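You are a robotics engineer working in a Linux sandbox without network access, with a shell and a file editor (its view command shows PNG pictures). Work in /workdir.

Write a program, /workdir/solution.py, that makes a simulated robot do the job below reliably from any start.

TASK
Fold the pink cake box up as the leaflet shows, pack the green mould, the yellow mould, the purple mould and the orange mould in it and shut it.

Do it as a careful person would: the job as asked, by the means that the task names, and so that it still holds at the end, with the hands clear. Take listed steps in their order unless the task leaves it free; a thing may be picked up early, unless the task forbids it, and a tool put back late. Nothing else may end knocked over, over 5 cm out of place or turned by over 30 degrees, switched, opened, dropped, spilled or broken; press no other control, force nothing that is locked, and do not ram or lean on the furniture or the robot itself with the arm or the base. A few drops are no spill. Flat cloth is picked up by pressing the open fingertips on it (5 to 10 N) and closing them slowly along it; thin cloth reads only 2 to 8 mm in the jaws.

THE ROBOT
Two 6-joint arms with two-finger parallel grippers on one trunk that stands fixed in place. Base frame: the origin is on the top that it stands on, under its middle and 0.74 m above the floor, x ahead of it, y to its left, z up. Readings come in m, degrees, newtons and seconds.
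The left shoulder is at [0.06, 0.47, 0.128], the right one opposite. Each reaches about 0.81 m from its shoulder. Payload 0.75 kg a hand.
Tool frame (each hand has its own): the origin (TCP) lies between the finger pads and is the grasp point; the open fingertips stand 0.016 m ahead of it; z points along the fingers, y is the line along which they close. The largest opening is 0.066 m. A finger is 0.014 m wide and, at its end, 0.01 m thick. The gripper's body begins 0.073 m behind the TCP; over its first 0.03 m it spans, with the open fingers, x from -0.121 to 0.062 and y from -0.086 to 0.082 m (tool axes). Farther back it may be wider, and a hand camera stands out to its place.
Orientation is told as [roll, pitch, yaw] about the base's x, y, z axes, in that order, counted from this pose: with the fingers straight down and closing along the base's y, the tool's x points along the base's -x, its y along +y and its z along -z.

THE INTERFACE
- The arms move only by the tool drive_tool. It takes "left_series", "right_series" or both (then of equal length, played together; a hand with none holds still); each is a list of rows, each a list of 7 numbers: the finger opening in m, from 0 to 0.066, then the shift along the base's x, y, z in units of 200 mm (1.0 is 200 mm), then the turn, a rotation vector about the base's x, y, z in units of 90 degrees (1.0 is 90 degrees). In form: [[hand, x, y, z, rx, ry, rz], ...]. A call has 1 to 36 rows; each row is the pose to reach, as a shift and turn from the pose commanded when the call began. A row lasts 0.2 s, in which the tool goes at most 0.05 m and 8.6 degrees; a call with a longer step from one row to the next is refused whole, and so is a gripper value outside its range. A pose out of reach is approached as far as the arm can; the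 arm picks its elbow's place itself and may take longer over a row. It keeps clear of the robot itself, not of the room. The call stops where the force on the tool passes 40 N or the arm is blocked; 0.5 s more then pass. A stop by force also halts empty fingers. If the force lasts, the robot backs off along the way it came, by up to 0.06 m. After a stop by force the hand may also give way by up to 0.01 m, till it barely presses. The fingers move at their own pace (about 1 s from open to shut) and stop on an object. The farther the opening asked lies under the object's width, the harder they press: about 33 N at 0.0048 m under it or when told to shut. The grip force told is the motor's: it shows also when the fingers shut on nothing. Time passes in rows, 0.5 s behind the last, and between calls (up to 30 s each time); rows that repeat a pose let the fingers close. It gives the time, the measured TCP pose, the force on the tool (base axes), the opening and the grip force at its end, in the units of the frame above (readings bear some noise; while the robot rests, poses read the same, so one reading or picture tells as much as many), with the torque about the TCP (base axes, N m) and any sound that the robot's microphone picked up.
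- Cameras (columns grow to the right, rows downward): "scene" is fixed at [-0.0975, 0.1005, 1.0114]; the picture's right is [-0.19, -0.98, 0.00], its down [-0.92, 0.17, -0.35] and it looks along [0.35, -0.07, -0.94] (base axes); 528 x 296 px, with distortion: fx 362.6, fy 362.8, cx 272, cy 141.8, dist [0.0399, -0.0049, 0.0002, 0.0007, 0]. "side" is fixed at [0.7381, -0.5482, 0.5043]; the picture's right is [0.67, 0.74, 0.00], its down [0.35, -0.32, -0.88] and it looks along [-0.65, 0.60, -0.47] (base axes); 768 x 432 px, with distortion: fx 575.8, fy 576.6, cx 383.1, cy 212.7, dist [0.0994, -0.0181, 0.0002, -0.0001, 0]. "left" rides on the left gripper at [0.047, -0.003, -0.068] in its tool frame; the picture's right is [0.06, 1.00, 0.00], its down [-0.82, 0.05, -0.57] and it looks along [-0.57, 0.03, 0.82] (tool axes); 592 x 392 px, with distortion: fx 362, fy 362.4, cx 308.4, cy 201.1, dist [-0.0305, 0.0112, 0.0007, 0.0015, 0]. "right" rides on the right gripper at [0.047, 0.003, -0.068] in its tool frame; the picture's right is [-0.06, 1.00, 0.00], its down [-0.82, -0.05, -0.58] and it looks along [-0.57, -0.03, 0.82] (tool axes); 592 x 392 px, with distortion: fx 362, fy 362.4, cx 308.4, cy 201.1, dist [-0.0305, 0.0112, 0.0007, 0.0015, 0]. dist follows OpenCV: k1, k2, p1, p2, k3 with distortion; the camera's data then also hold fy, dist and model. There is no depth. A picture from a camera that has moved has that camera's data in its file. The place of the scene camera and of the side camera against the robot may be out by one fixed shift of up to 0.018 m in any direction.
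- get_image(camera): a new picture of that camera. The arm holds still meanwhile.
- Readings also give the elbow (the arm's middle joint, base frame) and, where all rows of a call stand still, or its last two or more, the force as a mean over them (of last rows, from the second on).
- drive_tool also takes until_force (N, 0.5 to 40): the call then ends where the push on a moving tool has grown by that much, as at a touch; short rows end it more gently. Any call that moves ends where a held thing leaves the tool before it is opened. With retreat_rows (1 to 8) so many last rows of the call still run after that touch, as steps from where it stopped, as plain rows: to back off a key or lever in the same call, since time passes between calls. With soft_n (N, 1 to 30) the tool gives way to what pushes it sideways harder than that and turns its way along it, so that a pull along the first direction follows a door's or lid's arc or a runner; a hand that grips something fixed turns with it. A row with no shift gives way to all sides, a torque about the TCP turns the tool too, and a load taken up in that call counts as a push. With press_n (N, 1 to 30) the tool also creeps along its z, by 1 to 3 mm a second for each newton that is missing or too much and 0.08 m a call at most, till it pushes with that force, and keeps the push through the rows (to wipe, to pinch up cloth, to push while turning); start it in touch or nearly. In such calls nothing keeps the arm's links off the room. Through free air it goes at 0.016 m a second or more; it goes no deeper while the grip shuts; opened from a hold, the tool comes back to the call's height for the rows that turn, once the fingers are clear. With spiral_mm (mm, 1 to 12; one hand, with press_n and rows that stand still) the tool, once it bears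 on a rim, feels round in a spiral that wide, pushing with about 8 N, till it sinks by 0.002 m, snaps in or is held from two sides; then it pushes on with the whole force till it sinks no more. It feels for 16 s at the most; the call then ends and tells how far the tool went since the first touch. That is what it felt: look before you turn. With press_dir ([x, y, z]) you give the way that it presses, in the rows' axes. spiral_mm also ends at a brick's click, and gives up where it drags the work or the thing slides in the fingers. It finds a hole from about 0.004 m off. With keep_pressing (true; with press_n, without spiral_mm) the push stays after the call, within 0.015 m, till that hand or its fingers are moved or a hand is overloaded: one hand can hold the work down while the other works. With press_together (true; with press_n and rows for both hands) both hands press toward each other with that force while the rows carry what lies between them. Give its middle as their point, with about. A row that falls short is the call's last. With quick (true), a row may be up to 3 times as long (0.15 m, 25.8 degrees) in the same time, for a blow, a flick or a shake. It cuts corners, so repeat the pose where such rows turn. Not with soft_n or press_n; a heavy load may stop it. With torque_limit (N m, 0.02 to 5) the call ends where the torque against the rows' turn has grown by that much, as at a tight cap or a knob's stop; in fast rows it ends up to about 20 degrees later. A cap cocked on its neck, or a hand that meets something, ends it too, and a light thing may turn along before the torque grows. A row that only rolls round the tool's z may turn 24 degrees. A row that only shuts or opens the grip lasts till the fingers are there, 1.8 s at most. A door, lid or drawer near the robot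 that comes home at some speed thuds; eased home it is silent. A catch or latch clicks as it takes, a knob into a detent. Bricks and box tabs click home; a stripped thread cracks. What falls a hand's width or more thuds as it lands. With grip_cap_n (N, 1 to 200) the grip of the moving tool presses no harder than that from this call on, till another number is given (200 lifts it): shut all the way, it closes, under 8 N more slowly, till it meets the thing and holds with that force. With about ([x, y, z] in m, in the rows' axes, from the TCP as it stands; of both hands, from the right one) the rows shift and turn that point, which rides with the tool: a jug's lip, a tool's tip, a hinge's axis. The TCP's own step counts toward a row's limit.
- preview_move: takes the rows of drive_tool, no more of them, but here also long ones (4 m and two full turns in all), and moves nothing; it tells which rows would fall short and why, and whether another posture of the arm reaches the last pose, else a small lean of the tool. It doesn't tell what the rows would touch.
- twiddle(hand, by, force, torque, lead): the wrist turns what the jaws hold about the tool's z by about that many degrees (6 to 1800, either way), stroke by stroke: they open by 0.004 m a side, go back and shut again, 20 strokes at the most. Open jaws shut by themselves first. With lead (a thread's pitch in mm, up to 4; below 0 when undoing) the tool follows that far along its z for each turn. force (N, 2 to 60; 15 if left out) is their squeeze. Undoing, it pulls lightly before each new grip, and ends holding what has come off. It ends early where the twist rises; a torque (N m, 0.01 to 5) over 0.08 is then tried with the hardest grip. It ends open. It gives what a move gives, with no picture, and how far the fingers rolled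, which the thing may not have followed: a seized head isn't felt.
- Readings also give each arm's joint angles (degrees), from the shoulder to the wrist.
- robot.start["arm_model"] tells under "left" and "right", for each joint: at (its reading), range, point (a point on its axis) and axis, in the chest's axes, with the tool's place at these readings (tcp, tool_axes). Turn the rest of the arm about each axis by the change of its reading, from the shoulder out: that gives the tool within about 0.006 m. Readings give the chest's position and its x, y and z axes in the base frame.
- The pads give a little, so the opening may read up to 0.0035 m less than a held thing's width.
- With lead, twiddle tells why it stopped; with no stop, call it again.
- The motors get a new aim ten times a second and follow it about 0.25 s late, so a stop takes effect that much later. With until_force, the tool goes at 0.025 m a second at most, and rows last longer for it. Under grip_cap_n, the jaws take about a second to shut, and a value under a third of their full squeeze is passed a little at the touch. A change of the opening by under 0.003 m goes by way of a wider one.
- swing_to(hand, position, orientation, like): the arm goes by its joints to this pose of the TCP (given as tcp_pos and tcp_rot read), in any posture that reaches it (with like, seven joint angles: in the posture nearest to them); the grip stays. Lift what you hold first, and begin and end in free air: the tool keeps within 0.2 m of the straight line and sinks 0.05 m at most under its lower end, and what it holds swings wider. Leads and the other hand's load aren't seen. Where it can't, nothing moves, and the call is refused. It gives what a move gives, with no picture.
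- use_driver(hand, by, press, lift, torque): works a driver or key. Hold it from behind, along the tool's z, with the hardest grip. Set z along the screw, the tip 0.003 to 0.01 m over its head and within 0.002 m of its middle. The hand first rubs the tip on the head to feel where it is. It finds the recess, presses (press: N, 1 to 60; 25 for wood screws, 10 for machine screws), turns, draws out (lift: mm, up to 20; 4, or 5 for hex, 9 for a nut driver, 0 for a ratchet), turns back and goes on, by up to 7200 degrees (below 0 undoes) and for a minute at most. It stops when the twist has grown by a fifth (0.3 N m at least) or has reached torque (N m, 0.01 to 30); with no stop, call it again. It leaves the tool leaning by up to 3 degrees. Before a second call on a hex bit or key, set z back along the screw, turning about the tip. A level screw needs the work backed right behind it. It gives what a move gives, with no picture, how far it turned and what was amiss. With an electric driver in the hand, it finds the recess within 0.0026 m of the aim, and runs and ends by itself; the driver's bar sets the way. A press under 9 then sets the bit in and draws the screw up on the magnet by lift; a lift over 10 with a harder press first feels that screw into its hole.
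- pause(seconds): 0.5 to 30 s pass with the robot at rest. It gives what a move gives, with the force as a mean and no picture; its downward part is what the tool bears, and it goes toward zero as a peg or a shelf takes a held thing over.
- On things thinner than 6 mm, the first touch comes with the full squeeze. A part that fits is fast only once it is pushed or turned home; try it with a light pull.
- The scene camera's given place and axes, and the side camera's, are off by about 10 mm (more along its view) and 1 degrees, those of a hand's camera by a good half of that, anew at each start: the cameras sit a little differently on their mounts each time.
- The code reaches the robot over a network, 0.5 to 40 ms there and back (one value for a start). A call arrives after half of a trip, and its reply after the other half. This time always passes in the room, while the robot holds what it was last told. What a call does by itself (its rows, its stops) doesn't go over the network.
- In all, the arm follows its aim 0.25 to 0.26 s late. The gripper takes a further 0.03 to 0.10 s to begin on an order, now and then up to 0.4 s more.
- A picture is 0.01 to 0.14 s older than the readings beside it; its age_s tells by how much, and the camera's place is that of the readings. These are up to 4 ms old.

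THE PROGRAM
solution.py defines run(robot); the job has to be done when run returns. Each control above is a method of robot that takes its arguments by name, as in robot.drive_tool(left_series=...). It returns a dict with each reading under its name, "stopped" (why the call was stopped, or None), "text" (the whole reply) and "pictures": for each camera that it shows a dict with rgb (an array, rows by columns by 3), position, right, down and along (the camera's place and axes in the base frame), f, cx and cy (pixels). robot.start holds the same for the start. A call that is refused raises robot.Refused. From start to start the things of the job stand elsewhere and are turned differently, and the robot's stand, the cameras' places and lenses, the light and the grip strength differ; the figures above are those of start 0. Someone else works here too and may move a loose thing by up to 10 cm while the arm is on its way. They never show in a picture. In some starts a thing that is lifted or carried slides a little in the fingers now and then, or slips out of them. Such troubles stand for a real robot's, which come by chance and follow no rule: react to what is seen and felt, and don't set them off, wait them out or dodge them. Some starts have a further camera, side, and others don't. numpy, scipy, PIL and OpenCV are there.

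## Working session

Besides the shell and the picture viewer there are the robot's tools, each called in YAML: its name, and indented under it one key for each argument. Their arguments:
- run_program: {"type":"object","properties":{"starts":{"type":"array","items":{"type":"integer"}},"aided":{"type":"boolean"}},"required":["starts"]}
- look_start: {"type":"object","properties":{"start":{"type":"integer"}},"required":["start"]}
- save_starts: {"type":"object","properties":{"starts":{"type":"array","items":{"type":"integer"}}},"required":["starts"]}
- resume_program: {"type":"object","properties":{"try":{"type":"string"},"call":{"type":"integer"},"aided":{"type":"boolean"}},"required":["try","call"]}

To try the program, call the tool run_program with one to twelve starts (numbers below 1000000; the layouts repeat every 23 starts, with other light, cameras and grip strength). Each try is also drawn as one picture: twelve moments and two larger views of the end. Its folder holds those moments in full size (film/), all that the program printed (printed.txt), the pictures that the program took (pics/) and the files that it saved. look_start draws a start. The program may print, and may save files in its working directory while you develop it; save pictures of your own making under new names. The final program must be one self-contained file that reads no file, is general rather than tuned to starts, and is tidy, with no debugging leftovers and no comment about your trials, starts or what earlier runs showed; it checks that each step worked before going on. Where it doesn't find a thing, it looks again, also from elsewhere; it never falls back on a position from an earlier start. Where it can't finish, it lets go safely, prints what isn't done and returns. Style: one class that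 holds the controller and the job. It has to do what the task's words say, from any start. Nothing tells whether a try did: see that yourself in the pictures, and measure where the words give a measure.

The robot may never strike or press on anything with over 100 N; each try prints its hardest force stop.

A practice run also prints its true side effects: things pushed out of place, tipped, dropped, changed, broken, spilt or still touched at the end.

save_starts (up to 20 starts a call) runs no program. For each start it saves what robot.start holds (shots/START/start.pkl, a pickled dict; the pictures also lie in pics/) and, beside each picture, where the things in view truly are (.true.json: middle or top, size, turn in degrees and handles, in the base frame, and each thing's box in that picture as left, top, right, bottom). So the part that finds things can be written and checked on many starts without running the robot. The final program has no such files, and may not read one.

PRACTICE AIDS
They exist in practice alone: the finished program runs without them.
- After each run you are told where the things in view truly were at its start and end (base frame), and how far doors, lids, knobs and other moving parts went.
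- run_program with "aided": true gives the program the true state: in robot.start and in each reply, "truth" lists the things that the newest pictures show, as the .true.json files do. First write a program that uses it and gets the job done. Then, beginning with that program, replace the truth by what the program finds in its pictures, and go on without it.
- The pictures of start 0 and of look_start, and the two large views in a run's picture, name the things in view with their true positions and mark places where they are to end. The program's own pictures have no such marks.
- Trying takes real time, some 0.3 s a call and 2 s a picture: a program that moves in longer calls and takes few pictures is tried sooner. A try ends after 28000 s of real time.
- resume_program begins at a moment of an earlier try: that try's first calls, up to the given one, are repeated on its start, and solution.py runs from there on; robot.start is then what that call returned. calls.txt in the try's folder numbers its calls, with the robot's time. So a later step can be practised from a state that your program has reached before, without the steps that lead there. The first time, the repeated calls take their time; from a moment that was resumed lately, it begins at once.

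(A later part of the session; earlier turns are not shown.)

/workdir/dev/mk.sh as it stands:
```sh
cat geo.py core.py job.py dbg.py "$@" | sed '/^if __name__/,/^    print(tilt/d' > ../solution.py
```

```bash
cd /workdir/runs; cat 070_start0/log.txt | cut -c1-200
```

```text
  resumed /workdir/runs/064_start0/at_back_wall_folded.pkl
back_wall_folded #71
    tight fold_back right (-32, -20) margin 37@16 room -5@0
    !! travel room right -5 fold_back
    pinch_wall:971 #75 Le[-1.3 -1.4  1.6] F[ 1. -2.  4.] g29.8 
    pinch_wall:972 #77 Le[-1.3 -0.7 -2.2] F[ 2. -1.  4.] g2.6 x=282
    pinch_wall:973 #79 Le[-1.3 -0.8 -2.2] F[ 3. -5.  6.] g2.6 
    fold_back:1122 #81 Le[ 0.2  0.2 -1.8] F[  9. -11.  -2.] g2.6 front=79 top+=2 i+=2 o+=5 x=286 y=-98 tilt=25
    fold_back:1124 #83 Re[-2.5  1.5  1.7] F[-5.  5. -2.] g65.9 wing+=10 x=290
    fold_back:1125 #85 Le[ 4.7  4.2 -0. ] F[-8. 16.  2.] g2.6 front=92 o+=2 lid=1 back=1 x=288 y=-114 tilt=4
    withdraw:435 #87 Le[ 1.2  3.2 -2.8] F[-7. 12.  1.] g30.4 front=88
    withdraw:436 #89 Le[2.4 2.5 0.1] F[  8. -13.  -2.] g30.4 wing+=1
    press_down:955 #92 Le[ 0.9 -0.2  0.1] F[ 2. -2. 15.] g0.1 lid=3 back=4
    fold_back:1129 #94 Re[-3.4  0.3 -2.6] F[-3.  0. -7.] g14.2 o+=6 tuck=4 lid=23 be+=4 x=305 y=-111 yaw=2 tilt=6
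    fold_back:1130 #96 Re[-3.7  1.7 -1.7] F[1. 0. 2.] g3.2 tuck=1 x=303
  look4 0.55 t190 (311 -117 3) err[ 8.1 -5.9  2.4] tilt6 back=23 lid=21 tuck=10[1] fe+=-8[-12] o+=0[6]
  look5 0.57 t190 (311 -119 3) err[ 8.1 -8.4  2.3] tilt6 tuck=10[1] fe+=-22[-12] o+=0[6]
  look6 0.55 t190 (310 -110 3) err[7.2 1.  2.1] tilt6 tuck=7[1] fe+=-8[-12] o+=0[6]
  look7 0.55 t190 (311 -119 3) err[ 8.1 -7.6  2.3] tilt6 lid=16[22] tuck=19[1] fe+=-13 o+=0[6]
  look8 0.54 t190 (311 -116 3) err[ 7.7 -4.6  2.3] tilt6 tuck=10[1] fe+=-8[-12] o+=0[6]
  look9 0.54 t190 (311 -118 3) err[ 8.  -7.3  2.3] tilt6 tuck=14[1] fe+=-13 o+=0[6]
  look10 0.55 t190 (311 -116 3) err[ 8.  -5.3  2.4] tilt6 lid=22 tuck=9[1] fe+=-8[-12] o+=0[6]
  look11 0.54 t190 (311 -117 3) err[ 7.8 -6.1  2.3] tilt6 lid=15[22] tuck=19[1] o+=0[6]
  look12 0.54 t190 (311 -117 3) err[ 7.6 -5.5  2.3] tilt6 back=27 lid=15[22] tuck=11[1] o+=0[6]
  look13 0.52 t190 (311 -117 3) err[ 7.6 -5.9  2.3] tilt6 lid=15[22] tuck=13[1] o+=0[6]
    sweep -202.70390928492017 3.009488084172254 139.93733983927171 204.1214857286038
    fold_back:1137 #100 Re[-2.3 -4.8  2.8] F[-20. -15.  -1.] g2.2 o+=8 tuck=-36 lid=19 be+=-10 x=310 yaw=3 tilt=8
    lift:440 #102 Le[ 1.   3.9 -4.6] F[ 0.  1. -9.] g0.1 lid=17 wing+=-5 x=315 y=-105
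    press_down:955 #105 Le[ 7.1 -4.7 18.3] F[ 2. -1. 23.] g0.1 tuck=-31 lid=6 wing+=0 back=144 be+=-16 x=320 yaw=5 tilt=4
    lift:440 #108 Le[ 1.3 -0.   0.4] F[ 0.  1. -7.] g0.1 lid=3 back=149 be+=-40 x=315 y=-102 yaw=3 tilt=6
    fold_back:1144 #111 Re[0.8 0.6 2. ] F[7. 8. 4.] g1.7 o-=-2 be-=-24 tuck=-10 back=98 be+=-24 x=288 y=-110 yaw=-1
    withdraw:435 #113 Re[0.8 0.2 2.3] F[-0. -0. -1.] g29.8 o-=0 tuck=-13 back=96 x=295 y=-106 tilt=0
    withdraw:436 #115 Re[ 1.1 -1.5  0.6] F[-0.  0. -5.] g29.8 back=92
  look14 0.84 t248 (297 -105 -2) err[2.2 1.3 0.5] back=92 lid=2 tuck=-13 fe+=-13 be+=-23 o+=0[6] be-=-23
back_ear-_folded #120
stopped at 120
```

View /workdir/tmp/v.png

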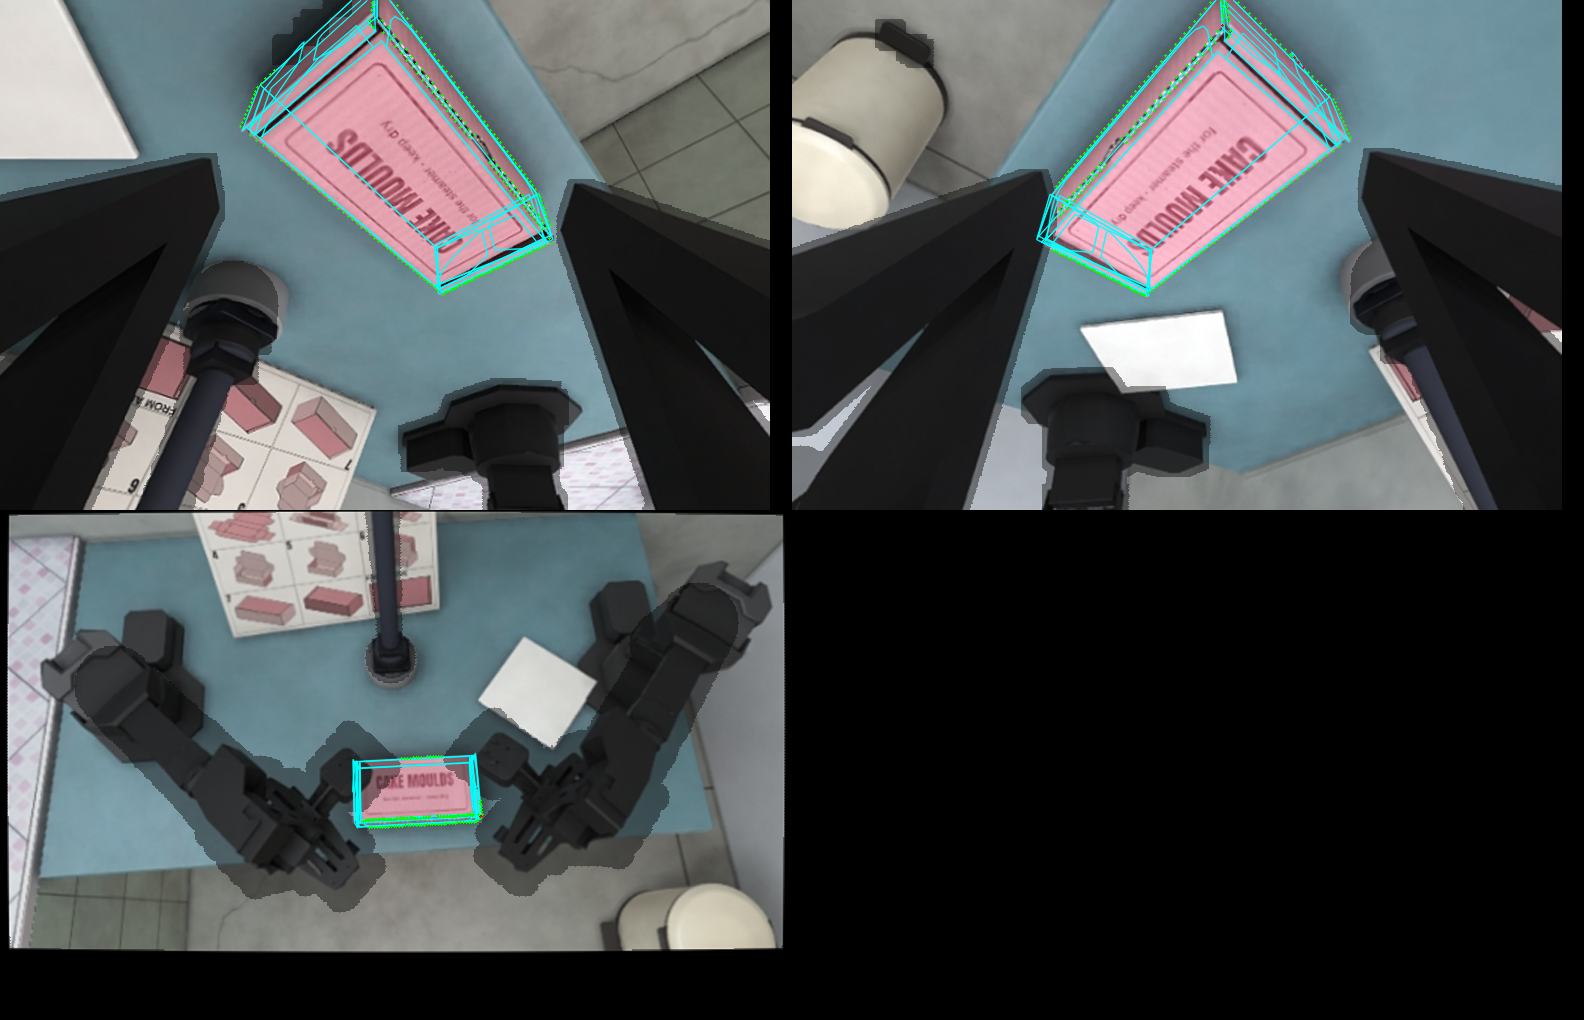

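```bash
cd /workdir/src; wc -l *.py mk.sh; cat mk.sh; cat a_head.py
```

```text
   228 a_head.py
   310 b_arm.py
   308 c_see.py
   648 d_job.py
   118 dbg.py
    63 dry.py
  1612 dsol.py
     7 ed.py
    17 off.py
  1494 sol.py
    19 t1.py
    13 t2.py
    13 t3.py
    26 t4.py
     7 t5.py
    10 t6.py
     5 t7.py
     2 mk.sh
  4900 total
cd /workdir/src; cat a_head.py b_arm.py c_see.py d_job.py > sol.py
if [ "$1" = final ]; then cp sol.py ../solution.py; else cat sol.py dbg.py > dsol.py; cp dsol.py ../solution.py; printf '\n\n%b\n' "${1:-def run(robot): go(robot)}" >> ../solution.py; fi
"""Fold a cake box from its flat blank, pack four moulds in it and shut it.

Lengths are in mm, angles in degrees and forces in N. The box frame has its origin under the middle
of the base, x toward the front wall and z up; '+' and '-' name the sides toward +y and -y.
"""
import re
from collections import defaultdict, namedtuple
from functools import partial
from itertools import product
from types import SimpleNamespace

import cv2
import numpy as np
from scipy.ndimage import map_coordinates
from scipy.spatial.transform import Rotation

X, Y, Z = np.eye(3)
LEFT, RIGHT = 'left', 'right'
SIDE = {LEFT: 1, RIGHT: -1}
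HAND = {1: LEFT, -1: RIGHT}
OTHER = {LEFT: RIGHT, RIGHT: LEFT}
SIGN = {1: '+', -1: '-'}
DOWN = np.diag([-1., 1., -1.])
TIP = 16                    # from the TCP to the fingertips
OPEN = 66
JOINTS = [0, 1, 3, 4, 5, 6]
STIFFNESS = np.radians([110, 265, 227, 40, 40, 15])         # N m per degree
FRICTION = np.array([.28, .35, .35, .2, .22, .3])           # degrees by which a joint trails
HUES = {'green': 135, 'yellow': 50, 'purple': 272, 'orange': 22}
POSE = ('x', 'y', 'yaw')

# A way point of the fingertips: place, tool axes, opening and the force to exert.
Way = namedtuple('Way', 'tip axes gap push', defaults=(0, np.zeros(3)))
Panel = namedtuple('Panel', 'parent hinge out outline')


def sin(a):
    return np.sin(np.radians(a))


def cos(a):
    return np.cos(np.radians(a))


def norm(v):
    return np.linalg.norm(v, axis=-1)


def unit(v):
    return v / (norm(v)[..., None] + 1e-12)


def spin(vector):
    return cv2.Rodrigues(np.radians(vector, dtype=float))[0]


def turn(axis, angle):
    return spin(np.multiply(axis, angle))


def between(a, b):
    """The rotation vector that takes the axes a to the axes b."""
    return np.degrees(Rotation.from_matrix(b @ a.T).as_rotvec())


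def frame(z, y):
    z = unit(np.asarray(z, float))
    y = unit(y - z * np.dot(y, z))
    return np.c_[np.cross(y, z), y, z]


def tilt(azimuth, lean, roll=0):
    """Tool axes with the fingers down and the hand leaning toward an azimuth."""
    return turn(Z, azimuth + 180) @ turn(Y, -lean) @ DOWN @ turn(Z, roll)


def span(start, end, step):
    return np.linspace(start, end, 2 + int(abs(end - start) / step))[1:]


def line(a, b, count):
    return np.linspace(np.asarray(a, float), b, count)


def moved(way, shift):
    return Way(way.tip + shift, way.axes, way.gap)


def backed(way, distance):
    return moved(way, -distance * way.axes[:, 2])


def pressing(way, force):
    return way._replace(push=-force * Z)


def swung(way, pivot, axis, angle):
    """Way points that carry a grip round an axis."""
    turns = [turn(axis, a) for a in span(0, angle, 10)]
    return [Way(pivot + t @ (way.tip - pivot), t @ way.axes) for t in turns]


def radial(r, angle):
    """Out, up and pitch of jaws that lie along a wall at this angle, r from its crease."""
    return r * cos(angle), 1.5 + r * sin(angle), angle - 90


def rectangle(x0, x1, y0, y1):
    return [(x0, y0), (x1, y0), (x1, y1), (x0, y1)]


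def blank():
    """The panels of the flat blank, parents first. All are convex and 3 mm thick."""
    tuck = [(-215, 93), (-247, 93), (-256, 90.5), (-262.5, 84), (-265, 75)]
    ear = np.array([(57.7, 105), (108.3, 105), (107, 130), (93, 154), (61.5, 154), (57.7, 150.5)])
    wing = [(-113, 97), (-113.7, 104), (-117, 112), (-123, 119.5), (-136, 130), (-157, 143),
            (-191, 143), (-209, 97)]
    inner = [(-51.5, 171.1), (51.5, 171.1), (49, 226.5), (-49, 226.5)]
    rows = [('base', None, 0 * X, X, rectangle(-54.1, 54.1, -108.2, 108.2)),
            ('front', 'base', 54.1 * X, X, rectangle(54.1, 110.5, -105, 105)),
            ('back', 'base', -54.1 * X, -X, rectangle(-110.5, -54.1, -105, 105)),
            ('lid', 'back', -110.5 * X, -X, rectangle(-215, -110.5, -97, 97)),
            ('tuck', 'lid', -215 * X, -X, tuck + [(x, -y) for x, y in tuck[::-1]])]
    for k, s in SIGN.items():
        rows += [(name + s, parent, k * y * Y, k * Y, np.multiply(outline, (1, k)))
                 for name, parent, y, outline in (
                     ('front ear', 'front', 105, ear),
                     ('back ear', 'back', 105, ear * (-1, 1)),
                     ('wing', 'lid', 97, wing),
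                     ('outer', 'base', 108.2, rectangle(-55.6, 55.6, 108.2, 164.3)),
                     ('top', 'outer' + s, 164.3, rectangle(-51.5, 51.5, 164.3, 171.1)),
                     ('inner', 'top' + s, 171.1, inner))]
    return {name: Panel(parent, hinge + 1.5 * Z, out, np.c_[outline, np.zeros(len(outline))])
            for name, parent, hinge, out, outline in rows}


def slab(name):
    """A panel's bounding planes (normals, offsets, which are pink) and points along its edges."""
    corners = PANELS[name].outline
    creases = [p for n, p in PANELS.items() if p.parent and name in (n, p.parent)]
    planes, marks = [(Z, 3, True), (-Z, 0, True)], []
    for a, b in zip(corners, np.roll(corners, -1, 0)):
        out = unit(np.cross(b - a, Z))
        out *= np.sign(out @ (a - corners.mean(0)))
        folds = any(abs(((a + b) / 2 - p.hinge) @ p.out) < .5 for p in creases)
        planes.append((out, out @ a + folds, folds))
        for u, z in product(np.arange(2.5, norm(b - a) - 2, 5), (0, 3)):
            p = a + u * unit(b - a) + folds * out + z * Z
            notch, tab = p[0] > 100 and abs(p[1]) < 12, abs(p[1]) > 220 and 16 < abs(p[0]) < 41
            if not (notch or tab):
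                marks.append((p, p + unit(b - a)))
    normals, offsets, pink = map(np.array, zip(*planes))
    return SimpleNamespace(normals=normals, offsets=offsets, pink=pink,
                           marks=np.reshape(marks, (-1, 2, 3)))


def side_wall(k):
    return [name + SIGN[k] for name in ('outer', 'top', 'inner')]


def hand_blocks(gap):
    """Blocks that enclose the gripper, about its fingertips: six of the body, then the fingers."""
    blocks = [(-36, 36, -45, 45, -122, -89), (-22, 22, -86, 86, -122, -89),
              (36, 62, -13, 13, -102, -74), (-121, -70, -23, 23, -150, -92),
              (-70, -20, -15, 15, -160, -135), (-30, 30, -33, 33, -245, -122)]
    for near, far, x, y in ((0, 14, 8, 10), (14, 28, 13, 10.5), (28, 44, 19, 15), (44, 62, 26, 21),
                            (62, 89, 30, 25)):
        blocks += [(-x, x, gap / 2, gap / 2 + y, -far, -near),
                   (-x, x, -gap / 2 - y, -gap / 2, -far, -near)]
    return np.reshape(blocks, (-1, 3, 2)).astype(float)


def hand_surface():
    """Points on the shut gripper, each with the number of its block."""
    return np.array([(*p, i) for i, block in enumerate(hand_blocks(0))
                     for p in product(*[np.linspace(a, b, 2 + int((b - a) / 18)) for a, b in block])
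                     if (np.array(p)[:, None] == block).any()])


def hand_points(tip, axes, gap, skip=0):
    """Points on the gripper, without the first `skip` blocks of each finger."""
    block = SURFACE[:, 3]
    points = SURFACE[:, :3] + np.outer((block >= 6) * (.5 - block % 2), gap * Y)
    return tip + points[(block < 6) | (block >= 6 + 2 * skip)] @ axes.T


def to_hand(points, tip, axes, gap):
    local, blocks = ((points - tip) @ axes)[:, None], hand_blocks(gap)
    beyond = np.maximum(blocks[..., 0] - local, local - blocks[..., 1])
    return (norm(np.maximum(beyond, 0)) + np.minimum(beyond.max(2), 0)).min()


def to_segment(points, a, b):
    share = np.clip((points - a) @ (b - a) / ((b - a) @ (b - a)), 0, 1)
    return norm(points - a - np.outer(share, b - a)).min()


def to_panel(points, name, axes, origin):
    beyond = (points - origin) @ (axes @ SLABS[name].normals.T) - SLABS[name].offsets
    return np.hypot(beyond[:, :2].max(1).clip(0), beyond[:, 2:].max(1).clip(0)).min()


def meets_pink(eye, rays, placed):
    """For each ray from the eye, whether the first card that it meets is a pink face."""
    depth, pink = np.full(len(rays), np.inf), np.zeros(len(rays), bool)
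    for name, (axes, origin) in placed.items():
        normals = SLABS[name].normals @ axes.T
        slope = rays @ normals.T + 1e-12
        reach = (SLABS[name].offsets - normals @ (eye - origin)) / slope
        entries = np.where(slope < 0, reach, 0)
        entry = entries.max(1)
        hit = (entry < np.where(slope > 0, reach, np.inf).min(1)) & (entry < depth) & (entry > 0)
        depth[hit], pink[hit] = entry[hit], SLABS[name].pink[entries[hit].argmax(1)]
    return pink


PANELS = blank()
FOLDS = list(PANELS)[1:]
SLABS = {name: slab(name) for name in PANELS}
MARKS = np.concatenate([s.marks for s in SLABS.values()])
OWNERS = np.concatenate([np.full(len(s.marks), i) for i, s in enumerate(SLABS.values())])
SURFACE = hand_surface()
SHUT_FINGERS = np.array([(x * np.interp(d, [10, 28, 44, 62], [7, 13, 19, 26]),
                          y * np.interp(d, [26, 44, 62], [10, 15, 21]), -d)
                         for d, x, y in product(range(0, 63, 2), (-1, 0, 1), (-1, 0, 1)) if x or y])
POLE = np.array([[0, 0, 0], [0, 0, 50], [-30, 0, 500]], float)
```

```bash
cd /workdir/src; cat b_arm.py
```

```text
class Packer:
    """The controller of both arms, what is known of the scene, and the job."""

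    def __init__(self, robot):
        self.robot = robot
        self.reading = start = robot.start
        model = start['arm_model']
        self.shoulder = {h: 1000 * np.add(model[h]['point'][1], start['chest position'])
                         for h in SIDE}
        self.limits = {h: np.array(model[h]['range'])[JOINTS].T for h in SIDE}
        # Estimates: the box's pose, its panels' angles and the errors of arms and cameras.
        self.est = defaultdict(float, x=np.nan)
        self.edge = np.inf
        self.moulds = {}
        self.seen = {}
        self.disturbed = {}
        self.holder = self.grip = None
        self.packing = False
        self.load = {h: np.zeros((0, 3)) for h in SIDE}
        self.clicks = 0
        self.pictures = 0
        self.latched = set()
        self.gap = {h: self.opening(h) for h in SIDE}
        self.push = {h: np.zeros(3) for h in SIDE}
        self.trend = {h: np.zeros(6) for h in SIDE}
        self.joints = {h: self.read_joints(h) for h in SIDE}
        self.command = {h: None for h in SIDE}
        self.mount = {}
        for h in SIDE:
            tip, axes = self.tool(h, self.joints[h])
            view = self.develop(h, start['pictures'][h])
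            self.mount[h] = (view.place - tip) @ axes, axes.T @ view.axes

    # ---- Arms

    def footing(self, hand, true):
        """An arm's axes and shoulder: as they truly stand, or as its readings take them to."""
        error = self.vector(hand + ' foot') * true
        return spin(error[:3]), self.shoulder[hand] + error[3:]

    def chain(self, hand, q, true=True):
        """Fingertips and tool axes, with a point and the direction of each joint's axis."""
        k, (foot, shoulder) = SIDE[hand], self.footing(hand, true)
        upper = foot @ turn(Z, -k * q[0]) @ turn(Y, q[1])
        fore = upper @ turn(Y, q[2])
        twisted = fore @ turn(Z, -k * q[3])
        axes = twisted @ turn(Y, q[4]) @ turn(Z, -k * q[5])
        elbow = shoulder + upper @ (60, 0, 300)
        wrist = elbow + 300 * fore[:, 2]
        return (wrist + (200 + TIP) * axes[:, 2], axes,
                np.array([shoulder, shoulder, elbow, wrist, wrist, wrist]),
                np.array([-k * foot[:, 2], upper[:, 1], upper[:, 1], -k * fore[:, 2], twisted[:, 1],
                          -k * axes[:, 2]]))

    def tool(self, hand, q, true=True):
        return self.chain(hand, q, true)[:2]

    def solve(self, hand, way, near=None, true=True):
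        """Joint angles for a way point, elbow up, with the wrist in the posture nearest to `near`."""
        k, upper, crank = SIDE[hand], np.hypot(300, 60), np.arctan2(60, 300)
        foot, shoulder = self.footing(hand, true)
        x, y, z = (way.tip - (200 + TIP) * way.axes[:, 2] - shoulder) @ foot
        far = np.clip(norm([x, y, z]), 10, upper + 299.99)
        swing = np.arctan2(y, x)
        lift = np.arctan2(np.hypot(x, y), z) - np.arccos((60 ** 2 + far ** 2) / (2 * upper * far))
        bend = np.arccos((far ** 2 - upper ** 2 - 300 ** 2) / (600 * upper))
        m = (foot @ turn(Z, np.degrees(swing)) @ turn(Y, np.degrees(lift + bend))).T @ way.axes
        twist, roll = np.arctan2(m[1, 2], m[0, 2]), np.arctan2(m[2, 1], -m[2, 0])
        pitch = np.arccos(np.clip(m[2, 2], -1, 1))
        both = np.degrees([[-k * swing, lift - crank, bend + crank, flip - k * twist, j * pitch,
                            flip - k * roll] for j, flip in ((1, 0), (-1, np.pi))])
        if near is None:
            return (both[0] + 180) % 360 - 180
        both = (both - near + 180) % 360 - 180
        return near + both[np.abs(both).sum(1).argmin()]

    def margin(self, hand, q):
        """How far the joints are from their limits and from singular postures."""
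        q = q - self.vector(hand + ' joints')
        low, high = self.limits[hand]
        return min((q - low).min(), (high - q).min(), abs(q[4]) - 6, .7 * (q[2] - 23))

    def weight(self, hand, q):
        """The torque of the arm's own weight on shoulder and elbow, in N m."""
        tip, axes, (_, shoulder, elbow, wrist, _, _), lines = self.chain(hand, q)
        masses = np.array([.79, .32, .41, .115, .6])
        places = np.array([shoulder + .74 * (elbow - shoulder), elbow + .53 * (wrist - elbow),
                           elbow + .83 * (wrist - elbow), wrist + 47 * axes[:, 2],
                           tip + axes @ (-28, 0, -111)])
        ahead = np.cross(lines[1], Z) * 9.81e-3
        return np.array([0, masses @ (places - shoulder) @ ahead,
                         masses[1:] @ (places[1:] - elbow) @ ahead, 0, 0, 0])

    def vector(self, owner):
        return np.array([self.est[owner, i] for i in range(6)])

    def read_joints(self, hand):
        axes = Rotation.from_euler('xyz', self.reading[hand + '_tcp_rot'], degrees=True).as_matrix() @ DOWN
        tip = np.multiply(self.reading[hand + '_tcp_pos'], 1000) + TIP * axes[:, 2]
        near = np.array(self.reading[hand + '_joint angles'])[JOINTS]
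        return self.solve(hand, Way(tip, axes), near, true=False)

    def true_joints(self, hand):
        return self.read_joints(hand) + self.vector(hand + ' joints')

    def opening(self, hand):
        return 1000 * self.reading[hand + '_finger_gap']

    def aim(self, hand):
        return Way(*self.tool(hand, self.joints[hand]), self.gap[hand], self.push[hand])

    def motor(self, hand, q, trend, push):
        """The joints to command so that the soft arm truly stands at q and exerts a force."""
        tip, _, points, lines = self.chain(hand, q)
        weight = self.weight(hand, q)
        return (q - self.vector(hand + ' joints') - .16 * weight
                + (FRICTION + .052 * abs(weight)) * trend
                + np.cross(lines, tip - points) @ push / 1000 / STIFFNESS)

    def tcp(self, hand, q):
        tip, axes = self.tool(hand, q, true=False)
        return tip - TIP * axes[:, 2], axes

    # ---- Motion

    def call(self, control, **arguments):
        self.reading = getattr(self.robot, control)(**arguments)
        self.clicks += self.reading['text'].count('click')
        return self.reading['stopped']

    def wait(self, seconds):
        self.call('pause', seconds=seconds)

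    def anchor(self, hand):
        """Rows are relative to the last command, so set that to a known pose."""
        q = self.motor(hand, self.joints[hand], self.trend[hand], self.push[hand])
        place, axes = self.command[hand] = self.tcp(hand, q)
        angles = Rotation.from_matrix(axes @ DOWN).as_euler('xyz', degrees=True)
        for _ in range(3):
            if not self.call('swing_to', hand=hand, position=(place / 1000).tolist(),
                             orientation=angles.tolist(), like=np.insert(q, 2, 0).tolist()):
                break

    def play(self, tracks, **options):
        """Drive the hands along tracks of equal length, made of joints, opening and force."""
        rows = {h: [] for h in tracks}
        for h, track in tracks.items():
            if self.command[h] is None:
                self.anchor(h)
            last, trend = self.joints[h], self.trend[h]
            for q, gap, push in track:
                last, trend = q, np.clip(trend + (q - last) / .1, -1, 1)
                rows[h].append((self.tcp(h, self.motor(h, q, trend, push)), gap, q, trend, push))
        done, total = 0, len(track)
        while done < total:
            series = {h + '_series': [[float(np.clip(gap, 0, OPEN)) / 1000,
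                                       *((place - self.command[h][0]) / 200).tolist(),
                                       *(between(self.command[h][1], axes) / 90).tolist()]
                                      for (place, axes), gap, *_ in rows[h][done:done + 36]]
                      for h in rows}
            stop = self.call('drive_tool', **series, **options)
            row = re.search(r'row (\d+)', stop or '')
            done = min(total, done + (max(1, int(row[1])) if row else 36))
            blocked = stop and 'left the tool' not in stop
            for h in rows:
                self.command[h], self.gap[h], self.joints[h], self.trend[h], self.push[h] = rows[h][done - 1]
                if blocked:
                    self.joints[h], self.trend[h], self.push[h] = self.true_joints(h), np.zeros(6), 0 * Z
            if stop or 'out of reach' in self.reading['text']:
                for h in sorted(SIDE, key=lambda h: h not in rows):
                    self.anchor(h)
            if blocked:
                raise RuntimeError(stop)

    def track(self, hand, ways, speed):
        last, q, track = self.aim(hand), self.joints[hand], []
        for way in ways:
            rotation = between(last.axes, way.axes)
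            count = max(1, int(np.ceil(max(norm(way.tip - last.tip) / (.2 * speed), norm(rotation) / 7,
                                           abs(way.gap - last.gap) / 12, norm(way.push - last.push) / 5))))
            for u in np.arange(1, count + 1) / count:
                q = self.solve(hand, Way(last.tip + u * (way.tip - last.tip), spin(u * rotation) @ last.axes), q)
                track.append((q, last.gap + u * (way.gap - last.gap), last.push + u * (way.push - last.push)))
            last = way
        return track

    def move(self, hand, *ways, speed=80, rest=0):
        """Go straight from way point to way point; `speed` is in mm/s and `rest` in rows."""
        track = self.track(hand, ways, speed)
        self.play({hand: track + track[-1:] * rest})

    def move_both(self, ways, speed):
        tracks = {h: [] for h in SIDE}
        saved = dict(self.joints), dict(self.gap), dict(self.push)
        for pair in zip(ways[LEFT], ways[RIGHT]):
            parts = {h: self.track(h, [way], speed) for h, way in zip(SIDE, pair)}
            count = max(map(len, parts.values()))
            for h, (*_, end) in parts.items():
                begin = self.joints[h], self.gap[h], self.push[h]
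                tracks[h] += zip(*[line(a, b, count + 1)[1:] for a, b in zip(begin, end)])
                self.joints[h], self.gap[h], self.push[h] = end
        self.joints, self.gap, self.push = saved
        self.play(tracks)

    def withdraw(self, hand, distance, gap):
        way = self.aim(hand)._replace(gap=gap)
        self.move(hand, way)
        self.move(hand, backed(way, distance), speed=150)

    def lift(self, hand, height):
        way = self.aim(hand)
        self.move(hand, moved(way, 0), moved(way, height * Z), speed=60)

    # ---- Planning

    def clearance(self, hand, q, gap, skip=0, touch=(), alone=False):
        """The arm's distance from the nearest obstacle that it is not meant to touch."""
        tip, axes, joints, _ = self.chain(hand, q)
        points = np.r_[hand_points(tip, axes, gap, skip), tip + self.load[hand] @ axes.T]
        forearm, (x, _, z) = line(joints[2], joints[3], 12), points.T
        leaflet = min(self.edge, 380) - 430
        gaps = [np.hypot((x - self.edge).clip(0), z.clip(0)).min(),
                np.maximum((x - leaflet) * sin(55) + z * cos(55), z - 260).min(),
                to_segment(points, *POLE[::2]) - 20, to_segment(points, *POLE[:2]) - 40,
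                to_segment(forearm, *POLE[::2]) - 50,
                to_segment(points, joints[0] - 120 * Z, joints[0] - 50 * Z) - 93]
        if np.isfinite(self.est['x']):
            for name, place in self.placed().items():
                gaps.append(to_panel(forearm, name, *place) - 30)
                if name not in touch:
                    gaps.append(to_panel(points, name, *place))
        gaps += [np.hypot((norm(points[:, :2] - foot[:2]) - 22).clip(0), (z - foot[2] - 21).clip(0)).min()
                 for colour, foot in self.moulds.items() if colour not in touch]
        if not alone:
            other = OTHER[hand]
            tip, axes, joints, _ = self.chain(other, self.joints[other])
            gaps += [to_hand(points, tip, axes, self.gap[other]), to_segment(points, *joints[2:4]) - 35,
                     to_hand(forearm, tip, axes, self.gap[other]) - 35]
        return min(gaps)

    def rate(self, hand, ways, margin=12, room=12, skip=2, **options):
        """The worst share of the wanted joint margin and clearance along some way points."""
        q, worst = None, np.inf
        for way in ways:
            q = self.solve(hand, way, q)
            worst = min(worst, self.margin(hand, q) / margin,
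                        self.clearance(hand, q, way.gap, skip, **options) / room)
        return worst

    def choose(self, hand, plan, choices, part=slice(None), **options):
        """The way points of the first choice that is roomy enough, or else of the best one."""
        best = -np.inf, None
        for choice in choices:
            ways = plan(*choice)
            best = max(best, (self.rate(hand, ways[part], **options), ways), key=lambda b: b[0])
            if best[0] >= 1:
                break
        return best[1]

    def routes(self, hand, start, goal):
        """Corners, in joint angles, of ever wider routes between two postures."""
        low, high = self.limits[hand] + self.vector(hand + ' joints')

        def raised(q, height):
            tip, axes = self.tool(hand, q)
            q = self.solve(hand, Way(np.r_[tip[:2], max(height, tip[2])], axes), q)
            return np.clip(q, np.maximum(low + 3, [-180, -180, 28, -180, -180, -180]), high - 3)

        for z in (0, 60, 100, 150, 200, 260, 320):
            yield start, raised(start, z), raised(goal, z), goal
        for x, y, z in ((360, 300, 150), (360, 300, 280), (200, 300, 280), (300, 200, 330)):
            via = self.solve(hand, Way(np.array([x, y * SIDE[hand], z]), DOWN))
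            for first, last in product((0, 100, z), repeat=2):
                yield start, raised(start, first), via, raised(goal, last), goal

    def travel(self, hand, way, rest=0):
        """Go to a way point through free air, by the first route that keeps clear of everything."""
        start, goal = self.joints[hand], self.solve(hand, way)
        ends = [(self.tool(hand, q)[0], self.clearance(hand, q, gap) - 2)
                for q, gap in ((start, self.gap[hand]), (goal, way.gap))]

        def slack(q, gap):
            tip = self.tool(hand, q)[0]
            return self.clearance(hand, q, gap) - min(20, *[room + .15 * norm(tip - p) for p, room in ends])

        best = -np.inf, []
        for corners in self.routes(hand, start, goal):
            track = []
            for leg, (a, b) in enumerate(zip(corners, corners[1:])):
                poses = [self.tool(hand, q) for q in line(a, b, 6)]
                count = int(np.ceil(max(abs(b - a).max() / 15, *[
                    max(norm(p1 - p) / 9, norm(between(r, r1)) / 3.4) for (p, r), (p1, r1) in zip(poses, poses[1:])]) - 1e-3))
                for u in np.linspace(0, 1, count + 2)[1:] if count > 0 else ():
                    opened = np.clip(leg - 1 + u, 0, 1)
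                    track.append((a + (b - a) * (u + sin(90 * u) ** 2) / 2,
                                  self.gap[hand] + opened * (way.gap - self.gap[hand]), 0 * Z))
            track, worst, last = track[:-1] + [(goal, way.gap, 0 * Z)], np.inf, start
            for q, gap, _ in track:
                worst, last = min(worst, *[slack(p, gap) for p in line(last, q, 4)[1:]]), q
                if worst <= best[0]:
                    break
            else:
                best = worst, track
            if best[0] >= 0:
                break
        self.play({hand: best[1] + best[1][-1:] * rest}, quick=True)

    def park(self, hand):
        self.travel(hand, Way(np.array([330, 400 * SIDE[hand], 200]), DOWN, OPEN))
```

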